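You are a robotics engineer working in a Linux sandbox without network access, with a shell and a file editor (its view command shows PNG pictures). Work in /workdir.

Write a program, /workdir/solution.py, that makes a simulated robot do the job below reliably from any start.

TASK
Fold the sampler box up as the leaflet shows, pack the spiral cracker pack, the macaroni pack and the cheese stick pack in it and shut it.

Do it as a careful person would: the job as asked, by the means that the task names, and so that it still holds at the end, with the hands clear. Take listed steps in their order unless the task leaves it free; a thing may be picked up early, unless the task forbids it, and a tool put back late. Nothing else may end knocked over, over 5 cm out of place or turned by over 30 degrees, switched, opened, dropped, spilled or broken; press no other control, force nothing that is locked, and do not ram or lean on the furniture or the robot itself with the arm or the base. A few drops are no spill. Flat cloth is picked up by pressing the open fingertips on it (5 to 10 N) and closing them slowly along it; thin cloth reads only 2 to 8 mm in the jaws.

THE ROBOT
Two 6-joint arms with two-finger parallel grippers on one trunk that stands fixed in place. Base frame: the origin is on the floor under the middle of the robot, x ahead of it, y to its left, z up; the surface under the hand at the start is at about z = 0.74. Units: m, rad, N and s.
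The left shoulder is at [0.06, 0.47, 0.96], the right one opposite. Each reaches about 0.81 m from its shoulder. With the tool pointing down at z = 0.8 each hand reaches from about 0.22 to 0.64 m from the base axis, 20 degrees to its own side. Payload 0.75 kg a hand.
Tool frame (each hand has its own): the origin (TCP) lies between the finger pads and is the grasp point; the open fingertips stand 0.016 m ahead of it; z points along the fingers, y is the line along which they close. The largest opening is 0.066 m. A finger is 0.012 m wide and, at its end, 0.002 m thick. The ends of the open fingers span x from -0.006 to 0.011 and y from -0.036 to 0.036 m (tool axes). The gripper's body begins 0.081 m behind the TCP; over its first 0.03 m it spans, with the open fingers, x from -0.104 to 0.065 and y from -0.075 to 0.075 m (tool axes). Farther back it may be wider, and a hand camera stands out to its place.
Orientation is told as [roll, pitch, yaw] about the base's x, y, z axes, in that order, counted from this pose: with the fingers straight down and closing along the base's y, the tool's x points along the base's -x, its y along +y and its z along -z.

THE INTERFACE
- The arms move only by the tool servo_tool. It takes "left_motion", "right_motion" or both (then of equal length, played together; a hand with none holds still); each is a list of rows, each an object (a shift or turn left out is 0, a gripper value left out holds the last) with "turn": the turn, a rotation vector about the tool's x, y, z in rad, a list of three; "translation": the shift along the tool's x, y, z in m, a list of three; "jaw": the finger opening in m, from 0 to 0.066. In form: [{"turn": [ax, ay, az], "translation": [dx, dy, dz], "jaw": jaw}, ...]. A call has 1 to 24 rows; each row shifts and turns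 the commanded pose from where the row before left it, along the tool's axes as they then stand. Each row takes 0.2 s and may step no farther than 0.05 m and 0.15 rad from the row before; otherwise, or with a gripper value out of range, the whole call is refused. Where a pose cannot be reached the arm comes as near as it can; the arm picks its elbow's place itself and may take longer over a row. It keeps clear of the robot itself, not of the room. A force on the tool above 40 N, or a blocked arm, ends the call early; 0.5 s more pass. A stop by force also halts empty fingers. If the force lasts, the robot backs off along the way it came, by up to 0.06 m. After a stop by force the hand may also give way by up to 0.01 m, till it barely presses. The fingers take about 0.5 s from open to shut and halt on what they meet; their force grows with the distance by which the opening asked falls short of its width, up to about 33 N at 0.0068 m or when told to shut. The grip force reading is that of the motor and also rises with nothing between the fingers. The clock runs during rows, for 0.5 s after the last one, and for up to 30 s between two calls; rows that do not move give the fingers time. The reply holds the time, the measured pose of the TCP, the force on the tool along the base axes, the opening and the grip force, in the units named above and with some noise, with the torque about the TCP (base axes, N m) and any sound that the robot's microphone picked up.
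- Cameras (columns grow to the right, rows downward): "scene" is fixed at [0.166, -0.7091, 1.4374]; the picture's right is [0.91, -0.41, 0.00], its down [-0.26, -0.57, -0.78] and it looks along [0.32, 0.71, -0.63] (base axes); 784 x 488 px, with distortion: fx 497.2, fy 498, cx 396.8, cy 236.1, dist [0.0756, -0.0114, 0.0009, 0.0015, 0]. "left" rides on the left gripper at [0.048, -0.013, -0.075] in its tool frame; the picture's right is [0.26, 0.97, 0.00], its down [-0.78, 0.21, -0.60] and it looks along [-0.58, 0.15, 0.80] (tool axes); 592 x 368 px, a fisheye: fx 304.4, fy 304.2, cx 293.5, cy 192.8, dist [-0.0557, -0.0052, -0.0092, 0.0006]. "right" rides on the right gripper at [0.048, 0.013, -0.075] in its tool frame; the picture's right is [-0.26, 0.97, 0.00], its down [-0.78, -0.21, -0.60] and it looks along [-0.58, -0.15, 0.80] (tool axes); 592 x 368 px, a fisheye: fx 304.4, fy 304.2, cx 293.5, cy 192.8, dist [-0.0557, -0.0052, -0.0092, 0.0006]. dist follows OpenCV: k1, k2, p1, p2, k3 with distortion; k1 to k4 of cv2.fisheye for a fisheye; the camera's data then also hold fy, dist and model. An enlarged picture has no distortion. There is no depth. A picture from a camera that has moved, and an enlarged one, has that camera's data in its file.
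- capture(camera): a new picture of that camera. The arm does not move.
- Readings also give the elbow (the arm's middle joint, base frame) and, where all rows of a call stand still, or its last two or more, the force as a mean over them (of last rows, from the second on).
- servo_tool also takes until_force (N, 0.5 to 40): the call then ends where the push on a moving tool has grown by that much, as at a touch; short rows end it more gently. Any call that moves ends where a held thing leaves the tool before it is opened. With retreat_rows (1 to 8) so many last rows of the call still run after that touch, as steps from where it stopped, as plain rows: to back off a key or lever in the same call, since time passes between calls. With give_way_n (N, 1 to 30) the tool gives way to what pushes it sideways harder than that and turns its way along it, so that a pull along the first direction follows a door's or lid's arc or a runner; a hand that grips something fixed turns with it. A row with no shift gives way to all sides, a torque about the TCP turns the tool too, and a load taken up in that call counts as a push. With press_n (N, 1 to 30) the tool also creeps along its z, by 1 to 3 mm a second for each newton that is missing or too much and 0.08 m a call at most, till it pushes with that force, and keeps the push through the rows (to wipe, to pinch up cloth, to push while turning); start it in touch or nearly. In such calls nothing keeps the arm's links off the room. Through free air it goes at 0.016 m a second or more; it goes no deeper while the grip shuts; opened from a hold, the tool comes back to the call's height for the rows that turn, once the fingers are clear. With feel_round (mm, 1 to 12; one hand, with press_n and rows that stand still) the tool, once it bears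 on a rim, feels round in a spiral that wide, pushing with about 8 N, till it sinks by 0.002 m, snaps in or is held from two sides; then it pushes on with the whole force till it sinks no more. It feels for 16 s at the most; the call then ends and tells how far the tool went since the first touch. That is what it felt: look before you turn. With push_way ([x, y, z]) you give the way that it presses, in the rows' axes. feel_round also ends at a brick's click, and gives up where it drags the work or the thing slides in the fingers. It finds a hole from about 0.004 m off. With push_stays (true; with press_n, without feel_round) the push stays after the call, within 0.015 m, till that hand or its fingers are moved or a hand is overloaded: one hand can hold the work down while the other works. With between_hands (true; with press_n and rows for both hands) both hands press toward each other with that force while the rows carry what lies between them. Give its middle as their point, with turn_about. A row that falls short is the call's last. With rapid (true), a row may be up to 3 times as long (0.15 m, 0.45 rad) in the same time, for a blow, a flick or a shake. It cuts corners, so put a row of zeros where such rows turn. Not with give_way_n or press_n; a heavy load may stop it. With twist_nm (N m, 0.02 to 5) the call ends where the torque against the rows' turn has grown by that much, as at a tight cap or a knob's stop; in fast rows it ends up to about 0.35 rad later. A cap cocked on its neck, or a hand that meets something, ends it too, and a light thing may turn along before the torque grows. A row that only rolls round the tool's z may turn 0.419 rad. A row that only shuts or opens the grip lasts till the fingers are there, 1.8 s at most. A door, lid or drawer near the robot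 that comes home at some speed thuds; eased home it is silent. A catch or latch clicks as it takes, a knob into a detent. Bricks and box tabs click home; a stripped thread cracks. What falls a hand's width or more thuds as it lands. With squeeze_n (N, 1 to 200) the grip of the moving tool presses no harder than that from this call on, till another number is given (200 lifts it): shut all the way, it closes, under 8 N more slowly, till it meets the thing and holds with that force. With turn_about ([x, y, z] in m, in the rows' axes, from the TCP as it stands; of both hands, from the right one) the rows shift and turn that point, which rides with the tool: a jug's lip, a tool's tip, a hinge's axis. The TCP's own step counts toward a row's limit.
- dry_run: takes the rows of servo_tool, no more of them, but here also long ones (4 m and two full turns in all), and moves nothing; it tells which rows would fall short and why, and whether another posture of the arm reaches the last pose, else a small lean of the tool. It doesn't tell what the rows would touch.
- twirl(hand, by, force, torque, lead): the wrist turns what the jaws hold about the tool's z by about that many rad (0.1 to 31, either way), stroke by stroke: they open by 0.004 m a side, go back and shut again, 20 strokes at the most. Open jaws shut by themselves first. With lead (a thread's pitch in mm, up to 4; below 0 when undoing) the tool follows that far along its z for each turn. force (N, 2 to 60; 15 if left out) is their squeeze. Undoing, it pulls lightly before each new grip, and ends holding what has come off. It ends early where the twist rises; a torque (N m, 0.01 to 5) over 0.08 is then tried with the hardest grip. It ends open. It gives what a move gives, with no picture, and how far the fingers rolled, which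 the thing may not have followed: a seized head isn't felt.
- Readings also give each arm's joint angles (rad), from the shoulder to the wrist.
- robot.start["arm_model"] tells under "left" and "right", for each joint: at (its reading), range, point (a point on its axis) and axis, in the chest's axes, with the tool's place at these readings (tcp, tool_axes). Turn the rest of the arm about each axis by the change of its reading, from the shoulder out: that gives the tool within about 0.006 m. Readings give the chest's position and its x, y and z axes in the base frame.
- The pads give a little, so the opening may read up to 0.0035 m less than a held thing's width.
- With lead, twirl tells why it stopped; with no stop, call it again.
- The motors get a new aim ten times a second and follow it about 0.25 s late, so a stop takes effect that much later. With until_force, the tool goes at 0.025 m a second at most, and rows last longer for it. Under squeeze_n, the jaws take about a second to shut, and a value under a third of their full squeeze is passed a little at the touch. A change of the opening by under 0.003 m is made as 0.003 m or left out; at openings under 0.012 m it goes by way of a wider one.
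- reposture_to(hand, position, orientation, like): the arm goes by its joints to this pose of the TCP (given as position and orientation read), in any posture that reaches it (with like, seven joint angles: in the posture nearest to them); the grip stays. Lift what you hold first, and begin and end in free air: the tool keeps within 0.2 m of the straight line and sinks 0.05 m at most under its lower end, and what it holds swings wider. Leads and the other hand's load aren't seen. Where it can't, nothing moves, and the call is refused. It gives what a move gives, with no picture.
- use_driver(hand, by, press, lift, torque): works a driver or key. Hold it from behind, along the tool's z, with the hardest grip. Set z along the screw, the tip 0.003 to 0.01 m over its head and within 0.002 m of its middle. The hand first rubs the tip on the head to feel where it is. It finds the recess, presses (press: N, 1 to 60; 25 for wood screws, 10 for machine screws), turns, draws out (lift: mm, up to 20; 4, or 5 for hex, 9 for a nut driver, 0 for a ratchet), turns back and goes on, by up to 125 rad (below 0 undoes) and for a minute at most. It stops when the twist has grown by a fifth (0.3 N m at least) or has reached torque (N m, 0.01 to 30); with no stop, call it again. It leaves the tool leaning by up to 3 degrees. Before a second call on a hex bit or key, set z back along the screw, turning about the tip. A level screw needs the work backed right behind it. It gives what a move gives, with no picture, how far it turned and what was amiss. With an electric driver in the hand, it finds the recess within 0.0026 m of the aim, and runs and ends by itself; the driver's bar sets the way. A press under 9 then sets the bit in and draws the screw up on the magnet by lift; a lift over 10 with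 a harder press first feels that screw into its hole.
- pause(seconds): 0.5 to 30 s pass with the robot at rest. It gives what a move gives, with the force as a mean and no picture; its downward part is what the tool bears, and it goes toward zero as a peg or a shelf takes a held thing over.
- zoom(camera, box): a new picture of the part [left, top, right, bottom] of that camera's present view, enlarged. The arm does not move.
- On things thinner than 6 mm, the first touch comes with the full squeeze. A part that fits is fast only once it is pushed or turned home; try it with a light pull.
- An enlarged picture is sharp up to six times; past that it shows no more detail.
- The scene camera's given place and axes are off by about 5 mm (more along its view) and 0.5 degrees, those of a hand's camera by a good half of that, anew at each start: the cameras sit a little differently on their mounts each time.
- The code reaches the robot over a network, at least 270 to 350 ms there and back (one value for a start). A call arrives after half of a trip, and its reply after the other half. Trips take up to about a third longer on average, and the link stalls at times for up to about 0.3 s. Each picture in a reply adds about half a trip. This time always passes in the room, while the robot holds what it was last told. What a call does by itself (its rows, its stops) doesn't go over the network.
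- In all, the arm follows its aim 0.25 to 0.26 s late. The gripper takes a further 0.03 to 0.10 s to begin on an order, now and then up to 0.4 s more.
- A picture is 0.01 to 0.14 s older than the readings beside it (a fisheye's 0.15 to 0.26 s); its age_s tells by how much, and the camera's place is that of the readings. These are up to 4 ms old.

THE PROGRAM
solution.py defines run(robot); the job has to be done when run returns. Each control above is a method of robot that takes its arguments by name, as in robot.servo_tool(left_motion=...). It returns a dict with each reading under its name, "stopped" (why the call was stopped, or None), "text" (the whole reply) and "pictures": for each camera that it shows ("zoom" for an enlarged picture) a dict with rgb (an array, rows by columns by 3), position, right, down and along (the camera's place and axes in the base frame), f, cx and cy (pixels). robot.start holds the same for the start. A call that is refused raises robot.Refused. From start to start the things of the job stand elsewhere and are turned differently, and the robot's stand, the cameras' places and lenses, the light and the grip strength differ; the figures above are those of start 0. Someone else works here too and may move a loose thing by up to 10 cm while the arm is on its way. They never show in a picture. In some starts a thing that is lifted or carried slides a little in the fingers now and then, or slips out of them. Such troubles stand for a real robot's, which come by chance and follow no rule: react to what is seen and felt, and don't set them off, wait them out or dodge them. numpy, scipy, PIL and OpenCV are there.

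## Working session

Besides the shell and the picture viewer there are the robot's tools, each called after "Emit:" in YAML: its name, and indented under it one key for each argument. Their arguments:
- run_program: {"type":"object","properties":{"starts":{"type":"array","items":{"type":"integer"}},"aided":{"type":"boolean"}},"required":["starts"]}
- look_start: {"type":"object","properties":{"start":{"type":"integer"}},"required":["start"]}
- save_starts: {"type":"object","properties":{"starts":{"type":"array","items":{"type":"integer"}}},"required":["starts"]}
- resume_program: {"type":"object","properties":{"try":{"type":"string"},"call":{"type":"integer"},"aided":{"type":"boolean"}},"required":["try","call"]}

Start 0 reads:
time_s: 0.0
left_position: [0.4128, 0.2604, 1.0384]
left_orientation: [0.012, 0.019, -0.002]
left_ft_force: [-0.8, 0.4, -0.1]
left_wrist_torque: [-0.03, -0.02, 0.0]
left_gripper_width: 0.066
left_grasp_force: 0.0
left_joint angles: [0.536, 0.188, 0.0, 1.4, 0.0, 1.574, 0.532]
left_elbow: [0.159, 0.4112, 1.2429]
right_position: [0.3329, -0.1153, 1.0313]
right_orientation: [-0.017, 0.016, 0.005]
right_ft_force: [-0.6, 0.3, -0.1]
right_wrist_torque: [0.05, 0.0, -0.03]
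right_gripper_width: 0.066
right_grasp_force: 0.1
right_joint angles: [0.915, 0.325, 0.0, 1.227, 0.002, 1.614, 0.908]
right_elbow: [0.153, -0.3489, 1.2249]
chest position: [0.0002, 0.0001, 0.96]
chest axes: [[1.0, 0.0, 0.0], [0.0, 1.0, 0.0], [0.0, 0.0, 1.0]]
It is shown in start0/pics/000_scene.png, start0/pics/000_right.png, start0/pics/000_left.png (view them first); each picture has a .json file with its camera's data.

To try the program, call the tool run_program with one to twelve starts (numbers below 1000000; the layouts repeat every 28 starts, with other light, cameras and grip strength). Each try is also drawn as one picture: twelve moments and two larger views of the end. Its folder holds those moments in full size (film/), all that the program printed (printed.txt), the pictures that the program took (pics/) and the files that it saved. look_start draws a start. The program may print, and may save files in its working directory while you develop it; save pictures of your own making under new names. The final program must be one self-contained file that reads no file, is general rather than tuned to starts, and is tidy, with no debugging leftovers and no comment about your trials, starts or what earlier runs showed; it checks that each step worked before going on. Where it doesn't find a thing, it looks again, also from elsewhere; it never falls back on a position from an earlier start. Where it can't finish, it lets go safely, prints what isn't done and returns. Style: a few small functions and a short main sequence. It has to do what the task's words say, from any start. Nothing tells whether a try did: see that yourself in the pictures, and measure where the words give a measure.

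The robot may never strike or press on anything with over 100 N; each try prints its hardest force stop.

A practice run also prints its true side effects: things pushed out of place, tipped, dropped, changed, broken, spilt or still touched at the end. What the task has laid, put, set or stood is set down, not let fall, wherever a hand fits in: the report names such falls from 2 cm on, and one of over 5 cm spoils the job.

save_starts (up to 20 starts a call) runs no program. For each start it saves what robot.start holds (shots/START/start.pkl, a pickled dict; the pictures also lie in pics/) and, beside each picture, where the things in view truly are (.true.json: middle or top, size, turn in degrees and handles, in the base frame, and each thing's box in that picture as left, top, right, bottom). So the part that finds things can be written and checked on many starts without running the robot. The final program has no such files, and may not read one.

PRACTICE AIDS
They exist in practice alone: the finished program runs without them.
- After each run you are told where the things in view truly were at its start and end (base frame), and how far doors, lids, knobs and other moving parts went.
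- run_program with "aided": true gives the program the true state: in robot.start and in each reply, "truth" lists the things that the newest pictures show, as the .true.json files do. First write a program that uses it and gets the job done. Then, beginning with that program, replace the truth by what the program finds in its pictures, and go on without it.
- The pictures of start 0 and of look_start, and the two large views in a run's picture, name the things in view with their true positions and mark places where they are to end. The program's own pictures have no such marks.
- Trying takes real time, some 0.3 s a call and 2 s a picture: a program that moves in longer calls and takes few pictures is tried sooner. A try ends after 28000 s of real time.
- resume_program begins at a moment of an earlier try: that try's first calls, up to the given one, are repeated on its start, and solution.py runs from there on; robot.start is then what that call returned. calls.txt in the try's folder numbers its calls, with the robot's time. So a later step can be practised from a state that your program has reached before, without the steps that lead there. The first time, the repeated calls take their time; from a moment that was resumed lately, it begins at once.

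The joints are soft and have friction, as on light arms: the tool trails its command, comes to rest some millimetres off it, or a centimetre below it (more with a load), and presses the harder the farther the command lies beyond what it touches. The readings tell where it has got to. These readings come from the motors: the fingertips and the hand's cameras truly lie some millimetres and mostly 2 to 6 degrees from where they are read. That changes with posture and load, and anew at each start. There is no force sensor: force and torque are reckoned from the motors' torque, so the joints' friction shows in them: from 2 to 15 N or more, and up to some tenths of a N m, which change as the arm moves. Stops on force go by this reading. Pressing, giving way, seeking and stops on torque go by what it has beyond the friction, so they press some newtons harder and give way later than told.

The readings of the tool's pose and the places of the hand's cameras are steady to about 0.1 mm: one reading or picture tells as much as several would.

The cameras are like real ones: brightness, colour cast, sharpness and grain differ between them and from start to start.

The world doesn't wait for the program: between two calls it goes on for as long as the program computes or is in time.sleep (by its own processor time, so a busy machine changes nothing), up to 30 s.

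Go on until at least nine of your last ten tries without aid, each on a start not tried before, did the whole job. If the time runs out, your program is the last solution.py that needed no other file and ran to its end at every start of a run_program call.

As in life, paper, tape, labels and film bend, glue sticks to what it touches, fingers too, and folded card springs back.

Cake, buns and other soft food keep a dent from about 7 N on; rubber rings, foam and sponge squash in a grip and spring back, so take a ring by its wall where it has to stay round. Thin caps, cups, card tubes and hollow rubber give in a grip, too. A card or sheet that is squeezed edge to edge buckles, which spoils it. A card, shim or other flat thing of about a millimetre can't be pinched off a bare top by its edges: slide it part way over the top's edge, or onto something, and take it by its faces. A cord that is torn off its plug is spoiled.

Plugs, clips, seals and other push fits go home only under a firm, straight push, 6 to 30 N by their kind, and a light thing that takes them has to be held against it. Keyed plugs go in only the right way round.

```bash
cd /workdir; ls -laR . | head -50; nproc; free -g; python3 -c "import cv2, numpy, scipy; print(cv2.__version__, numpy.__version__, scipy.__version__)"
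```

```text
.:
total 16
drwxr-xr-x  4 agent agent 4096 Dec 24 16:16 .
drwxr-xr-x 22 root  root  4096 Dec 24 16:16 ..
drwxr-xr-x  2 agent agent 4096 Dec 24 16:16 pics
drwxr-xr-x  3 agent agent 4096 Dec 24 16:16 start0

./pics:
total 8
drwxr-xr-x 2 agent agent 4096 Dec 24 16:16 .
drwxr-xr-x 4 agent agent 4096 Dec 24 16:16 ..

./start0:
total 12
drwxr-xr-x 3 agent agent 4096 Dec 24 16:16 .
drwxr-xr-x 4 agent agent 4096 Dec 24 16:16 ..
drwxr-xr-x 2 agent agent 4096 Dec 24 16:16 pics

./start0/pics:
total 1172
drwxr-xr-x 2 agent agent   4096 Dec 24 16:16 .
drwxr-xr-x 3 agent agent   4096 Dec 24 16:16 ..
-rw-r--r-- 1 agent agent    275 Jan  1  1970 000_left.json
-rw-r--r-- 1 agent agent 298529 Jan  1  1970 000_left.png
-rw-r--r-- 1 agent agent    278 Jan  1  1970 000_right.json
-rw-r--r-- 1 agent agent 270066 Jan  1  1970 000_right.png
-rw-r--r-- 1 agent agent    276 Jan  1  1970 000_scene.json
-rw-r--r-- 1 agent agent 610266 Jan  1  1970 000_scene.png
2
               total        used        free      shared  buff/cache   available
Mem:               3           0           3           0           0           3
Swap:              0           0           0
4.12.0 2.3.5 1.16.1
```

View /workdir/start0/pics/000_scene.png

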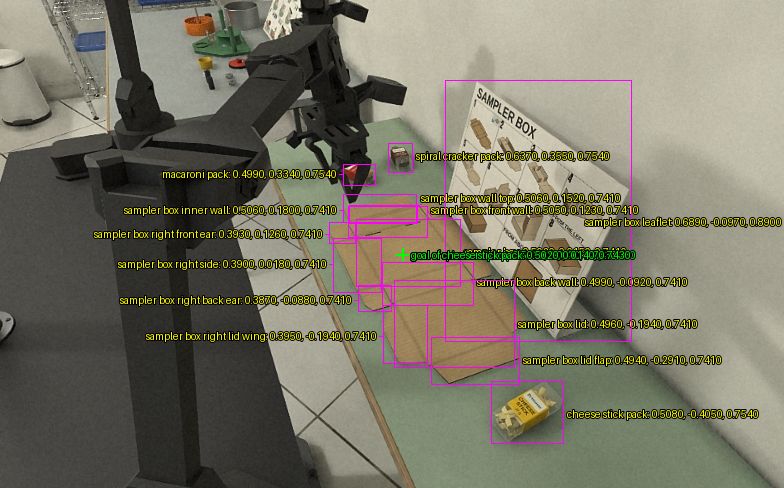

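View /workdir/start0/pics/000_right.png

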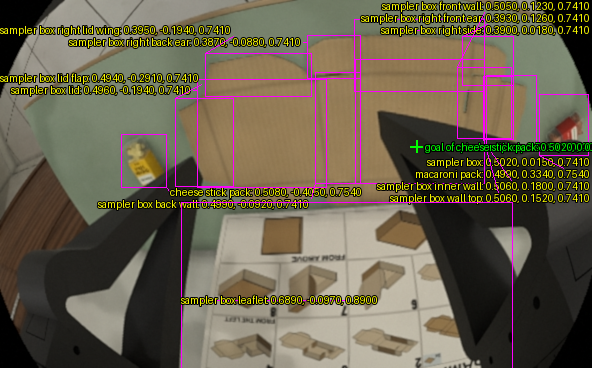

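View /workdir/start0/pics/000_left.png

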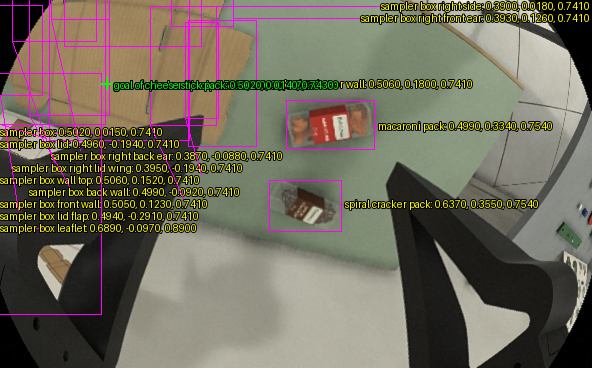

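Emit:
save_starts:
  starts: [0,1,2,3,4,5,6,7,8,9,10,11,12,13,14,15,16,17,18,19]

```text
shots/0: start.pkl, pics/000_scene.true.json, pics/000_right.true.json, pics/000_left.true.json
shots/1: start.pkl, pics/000_scene.true.json, pics/000_right.true.json, pics/000_left.true.json
shots/2: start.pkl, pics/000_scene.true.json, pics/000_right.true.json, pics/000_left.true.json
shots/3: start.pkl, pics/000_scene.true.json, pics/000_right.true.json, pics/000_left.true.json
shots/4: start.pkl, pics/000_scene.true.json, pics/000_right.true.json, pics/000_left.true.json
shots/5: start.pkl, pics/000_scene.true.json, pics/000_right.true.json, pics/000_left.true.json
shots/6: start.pkl, pics/000_scene.true.json, pics/000_right.true.json, pics/000_left.true.json
shots/7: start.pkl, pics/000_scene.true.json, pics/000_right.true.json, pics/000_left.true.json
shots/8: start.pkl, pics/000_scene.true.json, pics/000_right.true.json, pics/000_left.true.json
shots/9: start.pkl, pics/000_scene.true.json, pics/000_right.true.json, pics/000_left.true.json
shots/10: start.pkl, pics/000_scene.true.json, pics/000_right.true.json, pics/000_left.true.json
shots/11: start.pkl, pics/000_scene.true.json, pics/000_right.true.json, pics/000_left.true.json
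shots/12: start.pkl, pics/000_scene.true.json, pics/000_right.true.json, pics/000_left.true.json
shots/13: start.pkl, pics/000_scene.true.json, pics/000_right.true.json, pics/000_left.true.json
shots/14: start.pkl, pics/000_scene.true.json, pics/000_right.true.json, pics/000_left.true.json
shots/15: start.pkl, pics/000_scene.true.json, pics/000_right.true.json, pics/000_left.true.json
shots/16: start.pkl, pics/000_scene.true.json, pics/000_right.true.json, pics/000_left.true.json
shots/17: start.pkl, pics/000_scene.true.json, pics/000_right.true.json, pics/000_left.true.json
shots/18: start.pkl, pics/000_scene.true.json, pics/000_right.true.json, pics/000_left.true.json
shots/19: start.pkl, pics/000_scene.true.json, pics/000_right.true.json, pics/000_left.true.json
```

Emit:
save_starts:
  starts: [20,21,22,23,24,25,26,27]

```text
shots/20: start.pkl, pics/000_scene.true.json, pics/000_right.true.json, pics/000_left.true.json
shots/21: start.pkl, pics/000_scene.true.json, pics/000_right.true.json, pics/000_left.true.json
shots/22: start.pkl, pics/000_scene.true.json, pics/000_right.true.json, pics/000_left.true.json
shots/23: start.pkl, pics/000_scene.true.json, pics/000_right.true.json, pics/000_left.true.json
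shots/24: start.pkl, pics/000_scene.true.json, pics/000_right.true.json, pics/000_left.true.json
shots/25: start.pkl, pics/000_scene.true.json, pics/000_right.true.json, pics/000_left.true.json
shots/26: start.pkl, pics/000_scene.true.json, pics/000_right.true.json, pics/000_left.true.json
shots/27: start.pkl, pics/000_scene.true.json, pics/000_right.true.json, pics/000_left.true.json
```

```bash
cd /workdir; ls -R shots/0; cat shots/0/pics/000_scene.true.json; echo; cat shots/0/pics/*.json | head -c 6000; python3 -c "
import pickle
d=pickle.load(open('shots/0/start.pkl','rb'))
for k,v in d.items():
    if k=='pictures':
        for c,p in v.items():
            print(c,{kk:(vv if kk!='rgb' else vv.shape) for kk,vv in p.items()})
    else: print(k,v)
"
```

```text
shots/0:
pics
start.pkl

shots/0/pics:
000_left.json
000_left.png
000_left.true.json
000_right.json
000_right.png
000_right.true.json
000_scene.json
000_scene.png
000_scene.true.json
{"time_s": 0.0, "things": [{"name": "sampler box", "centre": [0.502, 0.015, 0.741], "size": [0.173, 0.163, 0.003], "yaw": 178.0, "tilt": 0, "foot_top_z": [0.74, 0.743], "box": [356, 219, 460, 286]}, {"name": "spiral cracker pack", "centre": [0.637, 0.355, 0.754], "size": [0.038, 0.105, 0.028], "yaw": -7.0, "tilt": 0, "foot_top_z": [0.74, 0.768], "box": [388, 143, 412, 172]}, {"name": "sampler box inside", "top": [0.502, 0.014, 0.743], "size": [0.146, 0.126], "yaw": 178.0}, {"name": "macaroni pack", "centre": [0.499, 0.334, 0.754], "size": [0.038, 0.105, 0.028], "yaw": 33.0, "tilt": 0, "foot_top_z": [0.74, 0.768], "box": [343, 164, 375, 185]}, {"name": "cheese stick pack", "centre": [0.508, -0.405, 0.754], "size": [0.038, 0.105, 0.028], "yaw": -83.0, "tilt": 0, "foot_top_z": [0.74, 0.768], "box": [491, 381, 563, 443]}, {"name": "sampler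 box right back ear", "centre": [0.387, -0.088, 0.741], "handles": [[0.391, -0.11, 0.741]], "moves": "turns", "axis": [-1.0, 0.03, 0.0], "pivot": [0.387, -0.06, 0.741], "now": 0.0, "shut_open": [90.0, 0.0], "box": [358, 285, 391, 311]}, {"name": "sampler box right lid wing", "centre": [0.395, -0.194, 0.741], "handles": [[0.379, -0.206, 0.741]], "moves": "turns", "axis": [0.03, 1.0, 0.0], "pivot": [0.414, -0.192, 0.741], "now": 0.0, "shut_open": [90.0, 0.0], "box": [383, 305, 427, 363]}, {"name": "sampler box right side", "centre": [0.39, 0.018, 0.741], "moves": "turns", "axis": [0.03, 1.0, 0.0], "pivot": [0.415, 0.018, 0.741], "now": 0.0, "shut_open": [90.0, 0.0], "box": [333, 238, 381, 292]}, {"name": "sampler box inner wall", "centre": [0.506, 0.18, 0.741], "handles": [[0.507, 0.197, 0.741]], "moves": "turns", "axis": [1.0, -0.03, 0.0], "pivot": [0.506, 0.155, 0.741], "now": -0.0, "shut_open": [90.0, 0.0], "box": [343, 194, 416, 222]}, {"name": "sampler box right front ear", "centre": [0.393, 0.126, 0.741], "handles": [[0.398, 0.148, 0.741]], "moves": "turns", "axis": [1.0, -0.03, 0.0], "pivot": [0.391, 0.097, 0.741], "now": -0.0, "shut_open": [90.0, 0.0], "box": [329, 222, 355, 243]}, {"name": "sampler box wall top", "centre": [0.506, 0.152, 0.741], "moves": "turns", "axis": [1.0, -0.03, 0.0], "pivot": [0.505, 0.148, 0.741], "now": -0.0, "shut_open": [90.0, 0.0], "box": [349, 205, 417, 223]}, {"name": "sampler box back wall", "centre": [0.499, -0.092, 0.741], "moves": "turns", "axis": [-1.0, 0.03, 0.0], "pivot": [0.5, -0.066, 0.741], "now": -0.0, "shut_open": [90.0, 0.0], "box": [382, 262, 473, 305]}, {"name": "sampler box front wall", "centre": [0.505, 0.123, 0.741], "moves": "turns", "axis": [1.0, -0.03, 0.0], "pivot": [0.504, 0.097, 0.741], "now": -0.0, "shut_open":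 [90.0, 0.0], "box": [348, 206, 427, 237]}, {"name": "sampler box lid", "centre": [0.496, -0.194, 0.741], "moves": "turns", "axis": [-1.0, 0.03, 0.0], "pivot": [0.498, -0.117, 0.741], "now": 0.0, "shut_open": [90.0, 0.0], "box": [394, 280, 514, 367]}, {"name": "sampler box lid flap", "centre": [0.494, -0.291, 0.741], "handles": [[0.493, -0.305, 0.741]], "moves": "turns", "axis": [-1.0, 0.03, 0.0], "pivot": [0.494, -0.27, 0.741], "now": 0.0, "shut_open": [90.0, 0.0], "box": [431, 337, 519, 384]}, {"name": "sampler box leaflet", "centre": [0.689, -0.097, 0.89], "size": [0.42, 0.095, 0.3], "yaw": -91.0, "tilt": 0, "foot_top_z": [0.74, 1.04], "box": [445, 80, 631, 341]}]}
{"position": [0.3652, 0.2468, 1.1132], "right": [-0.2541, 0.9671, 0.0152], "down": [0.787, 0.1976, 0.5845], "along": [0.5622, 0.1606, -0.8113], "f": 304.4, "cx": 293.5, "cy": 192.8, "fy": 304.2, "dist": [-0.0557, -0.0052, -0.0092, 0.0006], "model": "fisheye", "age_s": 0.223}{"time_s": 0.0, "things": [{"name": "sampler box", "centre": [0.502, 0.015, 0.741], "size": [0.173, 0.163, 0.003], "yaw": 178.0, "tilt": 0, "foot_top_z": [0.74, 0.743], "box": [49, -34, 189, 140]}, {"name": "spiral cracker pack", "centre": [0.637, 0.355, 0.754], "size": [0.038, 0.105, 0.028], "yaw": -7.0, "tilt": 0, "foot_top_z": [0.74, 0.768], "box": [269, 180, 341, 231]}, {"name": "sampler box inside", "top": [0.502, 0.014, 0.743], "size": [0.146, 0.126], "yaw": 178.0}, {"name": "macaroni pack", "centre": [0.499, 0.334, 0.754], "size": [0.038, 0.105, 0.028], "yaw": 33.0, "tilt": 0, "foot_top_z": [0.74, 0.768], "box": [286, 100, 374, 149]}, {"name": "cheese stick pack", "centre": [0.508, -0.405, 0.754], "size": [0.038, 0.105, 0.028], "yaw": -83.0, "tilt": 0, "foot_top_z": [0.74, 0.768]}, {"name": "sampler box right back ear", "centre":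 [0.387, -0.088, 0.741], "handles": [[0.391, -0.11, 0.741]], "moves": "turns", "axis": [-1.0, 0.03, 0.0], "pivot": [0.387, -0.06, 0.741], "now": 0.0, "shut_open": [90.0, 0.0], "box": [51, -42, 109, 19]}, {"name": "sampler box right lid wing", "centre": [0.395, -0.194, 0.741], "handles": [[0.379, -0.206, 0.741]], "moves": "turns", "axis": [0.03, 1.0, 0.0], "pivot": [0.414, -0.192, 0.741], "now": 0.0, "shut_open": [90.0, 0.0], "box": [12, -52, 96, 41]}, {"name": "sampler box right side", "centre": [0.39, 0.018, 0.741], "moves": "turns", "axis": [0.03, 1.0, 0.0], "pivot": [0.415, 0.018, 0.741], "now": 0.0, "shut_open": [90.0, 0.0], "box": [64, -65, 201, 46]}, {"name": "sampler box inner wall", "centre": [0.506, 0.18, 0.741], "handles": [[0.507, 0.197, 0.741]], "moves": "turns", "axis": [1.0, -0.03, 0.0], "pivot": [0.506, 0.155, 0.741], "now": -0.0, "shut_open": [90.0, 0.0], "box": [188, 20, 256, 146]}, {"name": "sampler box right front ear", "centre": [0.393, 0.126, 0.741], "handles": [[0.398, 0.148, 0.741]], "moves": "turns", "axis": [1.0, -0.03, 0.0], "pivot": [0.391, 0.097, 0.741], "now": -0.0, "shut_open": [90.0, 0.0], "box": [171, -31, 233, 26]}, {"name": "sampler box wall top", "centre": [0.506, 0.152, 0.741], "moves": "turns", "axis": [1.0, -0.03, 0.0], "pivot": [0.505, 0.148, 0.741], "now": -0.0, "shut_open": [90.0, 0.0], "box": [185, 22, 218, 118]}, {"name": "sampler box back wall", "centre": [0.499, -0.092, 0.741], "moves": "turns", "axis": [-1.0, 0.03, 0.0], "pivot": [0.5, -0.066, 0.741], "now": -0.0, "shut_open": [90.0, 0.0], "box": [29, -21, 109, 115]}, {"name": "sampler box front wall", "centre": [0.505, 0.123, 0.741], "moves": "turns", "axis": [1.0, -0.03, 0.0], "pivot": [0.504, 0.097, 0.741], "now": -0.0, "shut_open": [90.0, 0.0], "box": [150, 6, 216, 125]},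 {"name": "sampler box lid", "centre": [0.496, -0.194, 0.741], "moves": "turns", "axis": [-1.0, 0.03, 0.0], "pivot": [0.498, -0.117, 0.741], "now": 0.0, "shut_open": [90.0, 0.0], "box": [-12, -43, 105, 124]}, {"name": "sampler box lid flap", "centre": [0.494, -0.291, 0.741], "handles": [[0.493, -0.305, 0.741]], "moves": "turns", "axis": [-1.0, 0.03, 0.0], "pivot": [0.494, -0.27, 0.741], "now": 0.0, "shut_open": [90.0, 0.0], "box": [-6, 5, 42, 95]}, {"name": "sampler box leaflet", "centre": [0.689, -0.097, 0.89], "size": [0.42, 0.095, 0.3], "yaw": -91.0, "tilt": 0, "foot_top_z": [0.74, 1.04], "box": [-11, 73, 101, 314]}]}{"position": [0.2859, -0.1006, 1.1071], "right": [0.2501, 0.9679, -0.0218], "down": [0.786, -0.1899, 0.5883], "along": [0.5653, -0.1643, -0.8084], "f": 304.4, "cx": 293.5, "cy": 192.8, "fy": 304.2, "dist": [-0.0557, -0.0052, -0.0092, 0.0006], "model": "fisheye", "age_s": 0.198}{"time_s": 0.0, "things": [{"name": "sampler box", "centre": [0.502, 0.015, 0.741], "size": [0.173, 0.163, 0.003], "yaw": 178.0, "tilt": 0, "foot_top_z": [0.74, 0.743], "box": [355, 59, 484, 183]}, {"name": "spiral cracker pack", "centre": [0.637, 0.355, 0.754], "size": [0.038, 0.105, 0.028], "yaw": -7.0, "tilt": 0, "foot_top_z": [0.74, 0.768]}, {"name": "sampler box inside", "top": [0.502, 0.014, 0.743], "size": [0.146, 0.126], "yaw": 178.0}, {"name": "macaroni pack", "centre": [0.499, 0.334, 0.754], "size": [0.038, 0.105, 0.028], "yaw": 33.0, "tilt": 0, "foot_top_z": [0.74, 0.768], "box": [539, 94, 588, 155]}, {"name": "cheese stick pack", "centre": [0.508, -0.405, 0.754], "size": [0.038, 0.105, 0.028], "yaw": -83.0, "tilt": 0, "foot_top_z": [0.74, 0.768], "box": [121, 134, 166, 187]}, {"name": "sampler box right back ear", "centre": [0.387, -0.088, 0.741], "handles": [[0.391, -0.11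, 0.741]], "moves": "turns", "axis": [-1.0, 0.03, 0.0], "pivot": [0.387, -0.06, 0.741], "now": 0.0, "shut_open": [90.0, 0.0], "box": [307, 35, 360, 78]}, {"name": "sampler box right lid wing", "centre": [0.395, -0.194, 0.741], "handles": [[0.379, -0.206, 0.741]], "moves": "turns", "axis": [0.03, 1.0, 0.0], "pivot": [0.414, -0.192, 0.741], "now": 0.0, "shut_open": [90.0, 0.0], "box": [205, 53, 311, 96]}, {"name": "sampler box right side", "centre": [0.39, 0.018, 0.741], "moves": "turns", "axis": [0.03, 1.0, 0.0], "pivot": [0.415, 0.018, 0.741], "now": 0.0, "shut_open": [90.0, 0.0], "box": [354, 19, 484, 91]}, {"name": "sampler box inner wall", "centre": [0.506, 0.18, 0.741], "handles": [[0.507, 0.197, 0.741]], "moves": "turns", "axis": [1.0, -0.03, 0.0], "pivot": [0.506, 0.155, 0.741], "now": -0.0, "shut_open": [90.0, 0.0], "box": [486, 75, 536, 145]}, {"name": "sampler box right front ear", "centre": [0.393, 0.126, 0.741], "handles": [[0.398, 0.148, 0.741]], "moves": "turns", "axis": [1.0, -0.03, 0.0], "pivot": [0.391, 0.097, 0.741], "now": -0.0, "shut_open": [90.0, 0.0], "box": [462, 36, 513, 85]}, {"name": "sampler box wall top", "centre": [0.506, 0.152, 0.741], "moves": "turns", "axis": [1.0, -0.03, 0.0], "pivot": [0.505, 0.148, 0.741], "now": -0.0, stopped None
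text time_s: 0.0
left_position: [0.4128, 0.2604, 1.0384]
left_orientation: [0.012, 0.019, -0.002]
left_ft_force: [-0.8, 0.4, -0.1]
left_wrist_torque: [-0.03, -0.02, 0.0]
left_gripper_width: 0.066
left_grasp_force: 0.0
left_joint angles: [0.536, 0.188, 0.0, 1.4, 0.0, 1.574, 0.532]
left_elbow: [0.159, 0.4112, 1.2429]
right_position: [0.3329, -0.1153, 1.0313]
right_orientation: [-0.017, 0.016, 0.005]
right_ft_force: [-0.6, 0.3, -0.1]
right_wrist_torque: [0.05, 0.0, -0.03]
right_gripper_width: 0.066
right_grasp_force: 0.1
right_joint angles: [0.915, 0.325, 0.0, 1.227, 0.002, 1.614, 0.908]
right_elbow: [0.153, -0.3489, 1.2249]
chest position: [0.0002, 0.0001, 0.96]
chest axes: [[1.0, 0.0, 0.0], [0.0, 1.0, 0.0], [0.0, 0.0, 1.0]]
time_s 0.0
left_position [0.4128, 0.2604, 1.0384]
left_orientation [0.012, 0.019, -0.002]
left_ft_force [-0.8, 0.4, -0.1]
left_wrist_torque [-0.03, -0.02, 0.0]
left_gripper_width 0.066
left_grasp_force 0.0
left_joint angles [0.536, 0.188, 0.0, 1.4, 0.0, 1.574, 0.532]
left_elbow [0.159, 0.4112, 1.2429]
right_position [0.3329, -0.1153, 1.0313]
right_orientation [-0.017, 0.016, 0.005]
right_ft_force [-0.6, 0.3, -0.1]
right_wrist_torque [0.05, 0.0, -0.03]
right_gripper_width 0.066
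right_grasp_force 0.1
right_joint angles [0.915, 0.325, 0.0, 1.227, 0.002, 1.614, 0.908]
right_elbow [0.153, -0.3489, 1.2249]
chest position [0.0002, 0.0001, 0.96]
chest axes [[1.0, 0.0, 0.0], [0.0, 1.0, 0.0], [0.0, 0.0, 1.0]]
scene {'position': array([ 0.166 , -0.7091,  1.4374]), 'right': array([ 0.9135, -0.4069,  0.    ]), 'down': array([-0.2558, -0.5744, -0.7776]), 'along': array([ 0.3164,  0.7103, -0.6288]), 'f': 497.2, 'cx': 396.8, 'cy': 236.1, 'fy': 498.0, 'dist': array([ 0.0756, -0.0114,  0.0009,  0.0015,  0.    ]), 'model': 'radial', 'age_s': 0.041, 'rgb': (488, 784, 3)}
right {'position': array([ 0.2859, -0.1006,  1.1071]), 'right': array([ 0.2501,  0.9679, -0.0218]), 'down': array([ 0.786 , -0.1899,  0.5883]), 'along': array([ 0.5653, -0.1643, -0.8084]), 'f': 304.4, 'cx': 293.5, 'cy': 192.8, 'fy': 304.2, 'dist': array([-0.0557, -0.0052, -0.0092,  0.0006]), 'model': 'fisheye', 'age_s': 0.198, 'rgb': (368, 592, 3)}
left {'position': array([0.3652, 0.2468, 1.1132]), 'right': array([-0.2541,  0.9671,  0.0152]), 'down': array([0.787 , 0.1976, 0.5845]), 'along': array([ 0.5622,  0.1606, -0.8113]), 'f': 304.4, 'cx': 293.5, 'cy': 192.8, 'fy': 304.2, 'dist': array([-0.0557, -0.0052, -0.0092,  0.0006]), 'model': 'fisheye', 'age_s': 0.223, 'rgb': (368, 592, 3)}
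arm_model {'left': {'at': [0.53564, 0.18902, 0.0, 1.40045, 0.0, 1.57499, 0.53285], 'range': [[-3.05433, 3.05433], [-1.81514, 1.22173], [0.0, 0.0], [0.03491, 3.10669], [-3.05433, 3.05433], [-1.8326, 2.19911], [-3.05433, 3.05433]], 'point': [[0.06, 0.47, -0.048], [0.06, 0.47, 0.0], [0.06, 0.47, 0.0], [0.1588, 0.4114, 0.2835], [0.3307, 0.3093, 0.2797], [0.4167, 0.2583, 0.2779], [0.4146, 0.2595, 0.1731]], 'axis': [[0.0, 0.0, -1.0], [0.5104, 0.8599, 0.0], [0.0, 0.0, 0.0], [0.5104, 0.8599, 0.0], [-0.8598, 0.5103, 0.0187], [0.5104, 0.8599, 0.0], [0.0197, -0.0116, 0.9997]], 'slides': [False, False, False, False, False, False, False], 'tcp': [0.4128, 0.2606, 0.0782], 'tool_axes': [[-0.9998, 0.0019, 0.0189], [0.0021, 0.9999, 0.0116], [-0.0189, 0.0116, -0.9998]]}, 'right': {'at': [0.91403, 0.32515, 0.0, 1.22697, 0.00262, 1.61373, 0.90775], 'range': [[-3.05433, 3.05433], [-1.81514, 1.22173], [0.0, 0.0], [0.03491, 3.10669], [-3.05433, 3.05433], [-1.8326, 2.19911], [-3.05433, 3.05433]], 'point': [[0.06, -0.47, -0.0481], [0.06, -0.47, 0.0], [0.06, -0.47, 0.0], [0.153, -0.3494, 0.2653], [0.275, -0.191, 0.269], [0.3361, -0.1118, 0.2709], [0.3343, -0.1137, 0.1662]], 'axis': [[0.0, 0.0, 1.0], [-0.792, 0.6105, 0.0], [0.0, 0.0, 0.0], [-0.792, 0.6105, 0.0], [0.6104, 0.7919, 0.0187], [-0.792, 0.6105, 0.0025], [-0.0168, -0.0176, -0.9997]], 'slides': [False, False, False, False, False, False, False], 'tcp': [0.3328, -0.1154, 0.0712], 'tool_axes': [[-0.9999, -0.0055, 0.0161], [-0.0057, 0.9998, -0.0175], [-0.016, -0.0176, -0.9997]]}}
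```

View /workdir/shots/0/pics/000_scene.png

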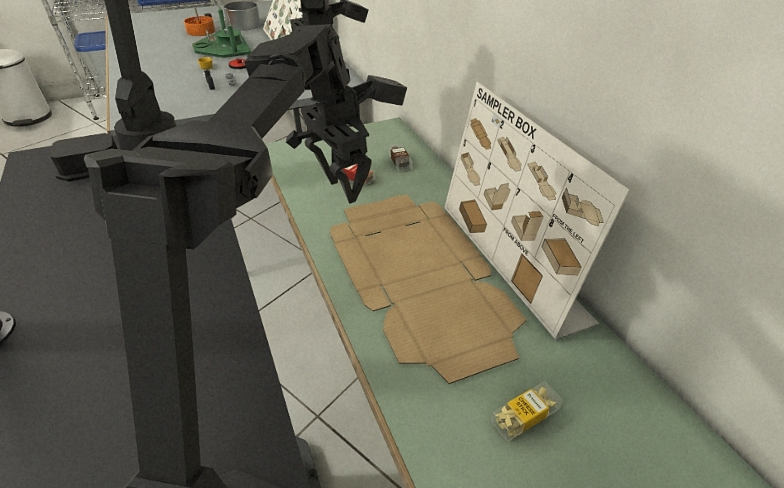

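```bash
cd /workdir; python3 - <<'E'
import json,glob
for s in range(28):
    th={}
    for c in ['scene','left','right']:
        for t in json.load(open(f'shots/{s}/pics/000_{c}.true.json'))['things']:
            th[t['name']]=t
    import pickle
    d=pickle.load(open(f'shots/{s}/start.pkl','rb'))
    b=th['sampler box']
    print(s,'box',b['centre'],b['size'],b['yaw'],'| leaf',th['sampler box leaflet']['centre'],th['sampler box leaflet']['yaw'], '| cam',d['scene']['position'], d['chest position'])
    for n,t in th.items():
        if not n.startswith('sampler box'): print('     ',n,t.get('centre'),t.get('size'),t.get('yaw'))
    print('     ',[n[12:] for n in th if n.startswith('sampler box')][1:], d['left_position'], d['right_position'])
E
cat > solution.py <<'E'
import numpy as np
def run(robot):
    r=robot.zoom(camera='scene', box=[440,70,640,345])
    r=robot.zoom(camera='scene', box=[450,90,560,200])
    r=robot.zoom(camera='scene', box=[520,150,630,290])
    r=robot.zoom(camera='right', box=[190,195,500,368])
    r=robot.zoom(camera='scene', box=[320,180,540,390])
    print(r['text'])
    print({k:v for k,v in r['pictures']['zoom'].items() if k!='rgb'}, r['pictures']['zoom']['rgb'].shape)
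E
```

```text
Traceback (most recent call last):
  File "<stdin>", line 10, in <module>
KeyError: 'scene'
```

Emit:
run_program:
  starts: [0]
  aided: true

```text
start 0: the program ran to its end; ended at 2 s after 5 calls; force stops 0; side effects: none; picture: runs/003_start0/film.png
truly, at the start (base frame, m): sampler box middle [0.502, 0.015, 0.741], turned 178.0 degrees; spiral cracker pack middle [0.637, 0.355, 0.754], turned -7.0 degrees; sampler box inside top [0.502, 0.014, 0.743], turned 178.0 degrees; macaroni pack middle [0.499, 0.334, 0.754], turned 33.0 degrees; cheese stick pack middle [0.508, -0.405, 0.754], turned -83.0 degrees; sampler box right back ear middle [0.387, -0.088, 0.741], turned to 0.0 degrees (shut 90.0, open 0.0); sampler box right lid wing middle [0.395, -0.194, 0.741], turned to 0.0 degrees (shut 90.0, open 0.0); sampler box right side middle [0.39, 0.018, 0.741], turned to 0.0 degrees (shut 90.0, open 0.0); sampler box inner wall middle [0.506, 0.18, 0.741], turned to -0.0 degrees (shut 90.0, open 0.0); sampler box right front ear middle [0.393, 0.126, 0.741], turned to -0.0 degrees (shut 90.0, open 0.0); sampler box wall top middle [0.506, 0.152, 0.741], turned to -0.0 degrees (shut 90.0, open 0.0); sampler box back wall middle [0.499, -0.092, 0.741], turned to -0.0 degrees (shut 90.0, open 0.0); sampler box front wall middle [0.505, 0.123, 0.741], turned to -0.0 degrees (shut 90.0, open 0.0); sampler box lid middle [0.496, -0.194, 0.741], turned to 0.0 degrees (shut 90.0, open 0.0); sampler box lid flap middle [0.494, -0.291, 0.741], turned to 0.0 degrees (shut 90.0, open 0.0); sampler box leaflet middle [0.689, -0.097, 0.89], turned -91.0 degrees
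truly, at the end (base frame, m): sampler box middle [0.502, 0.015, 0.741], turned 178.0 degrees; spiral cracker pack middle [0.637, 0.355, 0.754], turned -7.0 degrees; sampler box inside top [0.502, 0.014, 0.743], turned 178.0 degrees; macaroni pack middle [0.499, 0.334, 0.754], turned 33.0 degrees; cheese stick pack middle [0.508, -0.405, 0.754], turned -83.0 degrees; sampler box right back ear middle [0.387, -0.088, 0.741], turned to 0.0 degrees (shut 90.0, open 0.0); sampler box right lid wing middle [0.395, -0.194, 0.741], turned to 0.0 degrees (shut 90.0, open 0.0); sampler box right side middle [0.39, 0.018, 0.741], turned to 0.0 degrees (shut 90.0, open 0.0); sampler box inner wall middle [0.506, 0.18, 0.741], turned to -0.0 degrees (shut 90.0, open 0.0); sampler box right front ear middle [0.393, 0.126, 0.741], turned to -0.0 degrees (shut 90.0, open 0.0); sampler box wall top middle [0.506, 0.152, 0.741], turned to -0.0 degrees (shut 90.0, open 0.0); sampler box back wall middle [0.499, -0.092, 0.741], turned to -0.0 degrees (shut 90.0, open 0.0); sampler box front wall middle [0.505, 0.123, 0.741], turned to -0.0 degrees (shut 90.0, open 0.0); sampler box lid middle [0.496, -0.194, 0.741], turned to 0.0 degrees (shut 90.0, open 0.0); sampler box lid flap middle [0.494, -0.291, 0.741], turned to 0.0 degrees (shut 90.0, open 0.0); sampler box leaflet middle [0.689, -0.097, 0.89], turned -91.0 degrees
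truly, parts that move: sampler box right back ear turns from 90 (shut) to 0 (open) degrees: 0 at the start, 0 to 0 on the way, 0 at the end; sampler box right lid wing turns from 90 (shut) to 0 (open) degrees: 0 at the start, 0 to 0 on the way, 0 at the end; sampler box right side turns from 90 (shut) to 0 (open) degrees: 0 at the start, 0 to 0 on the way, 0 at the end; sampler box inner wall turns from 90 (shut) to 0 (open) degrees: -0 at the start, -0 to -0 on the way, -0 at the end; sampler box right front ear turns from 90 (shut) to 0 (open) degrees: -0 at the start, -0 to -0 on the way, -0 at the end; sampler box wall top turns from 90 (shut) to 0 (open) degrees: -0 at the start, -0 to -0 on the way, -0 at the end; sampler box back wall turns from 90 (shut) to 0 (open) degrees: -0 at the start, -0 to -0 on the way, -0 at the end; sampler box front wall turns from 90 (shut) to 0 (open) degrees: -0 at the start, -0 to -0 on the way, -0 at the end
2.34 times; it has an f, cx and cy of its own
{'position': array([ 0.166 , -0.7091,  1.4374]), 'right': array([ 0.9135, -0.4069,  0.    ]), 'down': array([-0.2558, -0.5744, -0.7776]), 'along': array([ 0.3164,  0.7103, -0.6288]), 'f': 1165.2, 'cx': 315.3, 'cy': 131.1, 'age_s': 0.031} (488, 784, 3)
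```

```bash
cd /workdir; ls -R runs/003_start0; cat runs/003_start0/calls.txt; cat runs/003_start0/printed.txt; python3 - <<'E'
import json,glob
for s in range(28):
    th={}
    for c in ['scene','left','right']:
        for t in json.load(open(f'shots/{s}/pics/000_{c}.true.json'))['things']:
            th[t['name']]=t
    import pickle
    d=pickle.load(open(f'shots/{s}/start.pkl','rb'))
    b=th['sampler box']
    print(s,'box',b['centre'],b['size'],b['yaw'],'| leaf',th['sampler box leaflet']['centre'],th['sampler box leaflet']['yaw'], '| cam',d['pictures']['scene']['position'], d['chest position'])
    for n,t in th.items():
        if not n.startswith('sampler box'): print('     ',n,t.get('centre'),t.get('size'),t.get('yaw'))
    print('     ',len([n[12:] for n in th if n.startswith('sampler box')][1:]), d['left_position'], d['right_position'])
E
```

```text
runs/003_start0:
calls.txt
film
film.png
pics
printed.txt
solution.py

runs/003_start0/film:
00_0s.png
01_0s.png
02_0s.png
03_0s.png
04_0s.png
05_0s.png
06_2s.png
07_2s.png
08_2s.png
09_2s.png
10_2s.png
11_2s.png

runs/003_start0/pics:
000_left.json
000_left.png
000_right.json
000_right.png
000_scene.json
000_scene.png
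001_zoom.json
001_zoom.png
002_zoom.json
002_zoom.png
003_zoom.json
003_zoom.png
004_zoom.json
004_zoom.png
005_zoom.json
005_zoom.png
1 0.2 s zoom
2 0.7 s zoom
3 1.2 s zoom
4 1.7 s zoom
5 2.2 s zoom
2.34 times; it has an f, cx and cy of its own
{'position': array([ 0.166 , -0.7091,  1.4374]), 'right': array([ 0.9135, -0.4069,  0.    ]), 'down': array([-0.2558, -0.5744, -0.7776]), 'along': array([ 0.3164,  0.7103, -0.6288]), 'f': 1165.2, 'cx': 315.3, 'cy': 131.1, 'age_s': 0.031} (488, 784, 3)
0 box [0.502, 0.015, 0.741] [0.173, 0.163, 0.003] 178.0 | leaf [0.689, -0.097, 0.89] -91.0 | cam [ 0.166  -0.7091  1.4374] [0.0002, 0.0001, 0.96]
      spiral cracker pack [0.637, 0.355, 0.754] [0.038, 0.105, 0.028] -7.0
      macaroni pack [0.499, 0.334, 0.754] [0.038, 0.105, 0.028] 33.0
      cheese stick pack [0.508, -0.405, 0.754] [0.038, 0.105, 0.028] -83.0
      12 [0.4128, 0.2604, 1.0384] [0.3329, -0.1153, 1.0313]Traceback (most recent call last):
  File "<stdin>", line 10, in <module>
KeyError: 'sampler box leaflet'
```

```bash
cd /workdir; python3 - <<'E'
import json,glob
for s in range(28):
    th={}
    for c in ['scene','left','right']:
        for t in json.load(open(f'shots/{s}/pics/000_{c}.true.json'))['things']:
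            th[t['name']]=t
    import pickle
    d=pickle.load(open(f'shots/{s}/start.pkl','rb'))
    b=th['sampler box']
    l=th.get('sampler box leaflet',{})
    print(s,'box',b['centre'],b['size'],b['yaw'],'| leaf',l.get('centre'),l.get('yaw'), '| cam',d['pictures']['scene']['position'])
    print('    ',[(n[:6],t.get('centre')[:2],t.get('yaw')) for n,t in th.items() if not n.startswith('sampler box')],len([n[12:] for n in th if n.startswith('sampler box')][1:]), d['left_position'], d['right_position'])
E
```

```text
0 box [0.502, 0.015, 0.741] [0.173, 0.163, 0.003] 178.0 | leaf [0.689, -0.097, 0.89] -91.0 | cam [ 0.166  -0.7091  1.4374]
     [('spiral', [0.637, 0.355], -7.0), ('macaro', [0.499, 0.334], 33.0), ('cheese', [0.508, -0.405], -83.0)] 12 [0.4128, 0.2604, 1.0384] [0.3329, -0.1153, 1.0313]
1 box [0.476, 0.129, 0.741] [0.173, 0.163, 0.003] 164.0 | leaf None None | cam [ 0.2434 -0.4968  1.6599]
     [('spiral', [0.59, 0.436], -41.0), ('macaro', [0.681, 0.303], 14.0), ('cheese', [0.41, -0.349], 105.0)] 12 [0.3737, 0.3405, 1.0475] [0.35, -0.0279, 0.9874]
2 box [0.416, 0.107, 0.741] [0.173, 0.163, 0.003] 174.0 | leaf None None | cam [-0.2564  0.7802  2.2298]
     [('spiral', [0.521, 0.359], 42.0), ('macaro', [0.348, 0.376], 84.0), ('cheese', [0.416, -0.406], 28.0)] 12 [0.3937, 0.2592, 0.9731] [0.3493, -0.0319, 0.9698]
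3 box [0.459, 0.007, 0.741] [0.173, 0.163, 0.003] 175.0 | leaf None None | cam [-0.2135 -1.0709  2.1474]
     [('spiral', [0.48, 0.269], 117.0), ('macaro', [0.611, 0.24], 41.0), ('cheese', [0.573, -0.493], -37.0)] 12 [0.316, 0.1591, 1.0391] [0.3285, -0.1284, 0.9945]
4 box [0.445, 0.184, 0.741] [0.173, 0.163, 0.003] -164.0 | leaf None None | cam [ 0.2043 -0.486   1.653 ]
     [('spiral', [0.666, 0.355], -43.0), ('macaro', [0.415, 0.473], -105.0), ('cheese', [0.502, -0.321], 153.0)] 12 [0.4023, 0.4472, 1.0657] [0.2864, -0.0057, 0.9415]
5 box [0.452, 0.143, 0.741] [0.173, 0.163, 0.003] 174.0 | leaf None None | cam [ 0.2293 -0.58    1.489 ]
     [('spiral', [0.49, 0.549], 75.0), ('macaro', [0.518, 0.401], -160.0), ('cheese', [0.518, -0.262], -4.0)] 12 [0.3471, 0.4124, 1.0577] [0.3501, -0.0268, 1.0025]
6 box [0.385, 0.039, 0.741] [0.173, 0.163, 0.003] 160.0 | leaf None None | cam [-0.1763  0.5676  1.3771]
     [('spiral', [0.582, 0.267], -46.0), ('macaro', [0.48, 0.376], 177.0), ('cheese', [0.398, -0.479], 118.0)] 12 [0.3708, 0.1923, 0.9798] [0.3423, -0.0817, 0.9798]
7 box [0.344, 0.078, 0.741] [0.173, 0.163, 0.003] -167.0 | leaf [0.585, -0.039, 0.89] -92.0 | cam [-0.1361 -0.669   1.8462]
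     [('spiral', [0.472, 0.29], 16.0), ('macaro', [0.364, 0.373], -54.0), ('cheese', [0.377, -0.351], 70.0)] 12 [0.3857, 0.3029, 1.0474] [0.3465, -0.0575, 1.0165]
8 box [0.348, 0.094, 0.741] [0.173, 0.163, 0.003] 167.0 | leaf None None | cam [-0.2177 -0.5249  1.4628]
     [('spiral', [0.516, 0.351], -19.0), ('macaro', [0.402, 0.356], 22.0), ('cheese', [0.45, -0.382], -127.0)] 12 [0.3745, 0.2739, 0.98] [0.3433, -0.0782, 1.0166]
9 box [0.387, 0.097, 0.741] [0.173, 0.163, 0.003] 165.0 | leaf None None | cam [0.2275 0.7577 1.4118]
     [('spiral', [0.55, 0.375], -70.0), ('macaro', [0.376, 0.387], -83.0), ('cheese', [0.485, -0.405], 74.0)] 12 [0.3522, 0.2697, 1.0023] [0.3416, -0.0834, 0.9872]
10 box [0.435, 0.093, 0.741] [0.173, 0.163, 0.003] -167.0 | leaf None None | cam [ 0.0497 -0.6654  1.3803]
     [('spiral', [0.624, 0.341], -168.0), ('macaro', [0.444, 0.378], -162.0), ('cheese', [0.38, -0.331], 163.0)] 12 [0.3942, 0.2629, 0.9995] [0.2848, -0.0436, 1.0421]
11 box [0.332, 0.138, 0.741] [0.173, 0.163, 0.003] 166.0 | leaf None None | cam [-0.5957 -0.8638  1.8991]
     [('spiral', [0.491, 0.38], -154.0), ('macaro', [0.349, 0.496], -29.0), ('cheese', [0.324, -0.259], -139.0)] 12 [0.3453, 0.4635, 0.9844] [0.2835, 0.036, 0.9406]
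12 box [0.395, 0.148, 0.741] [0.173, 0.163, 0.003] -177.0 | leaf None None | cam [-0.1842  0.8828  2.2578]
     [('spiral', [0.578, 0.425], -36.0), ('macaro', [0.415, 0.44], -98.0), ('cheese', [0.515, -0.332], 9.0)] 12 [0.3911, 0.3448, 1.0724] [0.2863, 0.0045, 0.942]
13 box [0.411, 0.001, 0.741] [0.173, 0.163, 0.003] -179.0 | leaf [0.641, -0.124, 0.89] -90.0 | cam [ 0.0751 -0.5169  1.6062]
     [('spiral', [0.624, 0.186], 34.0), ('macaro', [0.476, 0.299], 73.0), ('cheese', [0.37, -0.385], -119.0)] 12 [0.3153, 0.1605, 1.0297] [0.3396, -0.0955, 0.9909]
14 box [0.433, 0.015, 0.741] [0.173, 0.163, 0.003] 179.0 | leaf [0.685, -0.109, 0.89] -94.0 | cam [-0.2259 -1.04    2.0546]
     [('spiral', [0.594, 0.229], -2.0), ('macaro', [0.429, 0.326], -68.0), ('cheese', [0.544, -0.369], -123.0)] 12 [0.3189, 0.154, 1.0617] [0.3959, -0.1282, 0.9665]
15 box [0.47, 0.005, 0.741] [0.173, 0.163, 0.003] 163.0 | leaf None None | cam [-0.3507 -1.2865  1.8008]
     [('spiral', [0.634, 0.306], 145.0), ('macaro', [0.409, 0.263], -73.0), ('cheese', [0.499, -0.454], -21.0)] 12 [0.3302, 0.1262, 1.0072] [0.3829, -0.1635, 0.9654]
16 box [0.346, -0.025, 0.741] [0.173, 0.163, 0.003] 180.0 | leaf [0.588, -0.098, 0.89] -92.0 | cam [-0.3362 -1.2943  1.8345]
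     [('spiral', [0.519, 0.247], 56.0), ('macaro', [0.366, 0.296], 24.0), ('cheese', [0.547, -0.395], -146.0)] 12 [0.3826, 0.1666, 0.9682] [0.3246, -0.1388, 1.0149]
17 box [0.46, 0.099, 0.741] [0.173, 0.163, 0.003] 167.0 | leaf None None | cam [-0.0999  1.4114  1.7761]
     [('spiral', [0.603, 0.347], 152.0), ('macaro', [0.375, 0.441], 17.0), ('cheese', [0.397, -0.297], 68.0)] 12 [0.4173, 0.2898, 0.9894] [0.2825, -0.0562, 1.0437]
18 box [0.472, 0.084, 0.741] [0.173, 0.163, 0.003] 156.0 | leaf None None | cam [-0.1124 -0.9711  1.5397]
     [('spiral', [0.58, 0.353], 163.0), ('macaro', [0.474, 0.429], 101.0), ('cheese', [0.56, -0.4], 91.0)] 12 [0.4735, 0.315, 0.9762] [0.3415, -0.087, 0.9752]
19 box [0.447, 0.062, 0.741] [0.173, 0.163, 0.003] 170.0 | leaf None None | cam [0.1987 0.7422 1.4228]
     [('spiral', [0.648, 0.252], 125.0), ('macaro', [0.477, 0.414], 103.0), ('cheese', [0.435, -0.39], 75.0)] 12 [0.3573, 0.2172, 1.0541] [0.3404, -0.0909, 0.9801]
20 box [0.488, 0.056, 0.741] [0.173, 0.163, 0.003] 162.0 | leaf None None | cam [ 0.1119 -0.7245  1.4422]
     [('spiral', [0.636, 0.332], -15.0), ('macaro', [0.457, 0.359], -73.0), ('cheese', [0.549, -0.431], 154.0)] 12 [0.427, 0.299, 1.0354] [0.2828, -0.0532, 1.0218]
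21 box [0.389, -0.079, 0.741] [0.173, 0.163, 0.003] 171.0 | leaf None None | cam [-0.1406  0.5059  1.3697]
     [('spiral', [0.451, 0.159], 73.0), ('macaro', [0.332, 0.266], -89.0), ('cheese', [0.469, -0.445], -67.0)] 12 [0.3308, 0.1238, 0.999] [0.3437, -0.238, 1.0529]
22 box [0.451, 0.152, 0.741] [0.173, 0.163, 0.003] -165.0 | leaf None None | cam [-0.0774  0.7344  1.918 ]
     [('spiral', [0.452, 0.466], 180.0), ('macaro', [0.588, 0.379], -94.0), ('cheese', [0.361, -0.301], 180.0)] 12 [0.4668, 0.3808, 1.0187] [0.3487, -0.0407, 0.9747]
23 box [0.407, 0.101, 0.741] [0.173, 0.163, 0.003] 174.0 | leaf [0.64, 0.011, 0.89] -89.0 | cam [-0.211  -0.7753  2.279 ]
     [('spiral', [0.598, 0.328], -178.0), ('macaro', [0.379, 0.48], 169.0), ('cheese', [0.344, -0.346], 160.0)] 12 [0.4065, 0.283, 1.0425] [0.3511, -0.0136, 0.965]
24 box [0.348, 0.019, 0.741] [0.173, 0.163, 0.003] 146.0 | leaf None None | cam [-0.113   0.573   1.9552]
     [('spiral', [0.552, 0.273], -86.0), ('macaro', [0.387, 0.375], 78.0), ('cheese', [0.292, -0.408], 4.0)] 12 [0.4277, 0.2414, 1.0004] [0.2732, -0.0939, 1.0509]
25 box [0.401, -0.022, 0.741] [0.173, 0.163, 0.003] 144.0 | leaf None None | cam [0.0302 0.3686 1.6175]
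     [('spiral', [0.484, 0.327], -79.0), ('macaro', [0.341, 0.204], 148.0), ('cheese', [0.385, -0.392], -139.0)] 12 [0.3626, 0.2087, 1.0318] [0.3273, -0.1329, 1.0365]
26 box [0.395, 0.062, 0.741] [0.173, 0.163, 0.003] -175.0 | leaf None None | cam [0.084  0.8287 1.2117]
     [('spiral', [0.607, 0.319], -70.0), ('macaro', [0.514, 0.374], 180.0), ('cheese', [0.405, -0.398], -97.0)] 12 [0.3633, 0.2066, 1.0243] [0.3351, -0.109, 0.9787]
27 box [0.477, -0.015, 0.741] [0.173, 0.163, 0.003] -178.0 | leaf None None | cam [0.244  0.6413 1.3791]
     [('spiral', [0.449, 0.251], 140.0), ('macaro', [0.691, 0.204], 102.0), ('cheese', [0.573, -0.386], -72.0)] 12 [0.3258, 0.1386, 1.0219] [0.3964, -0.127, 0.9675]
```

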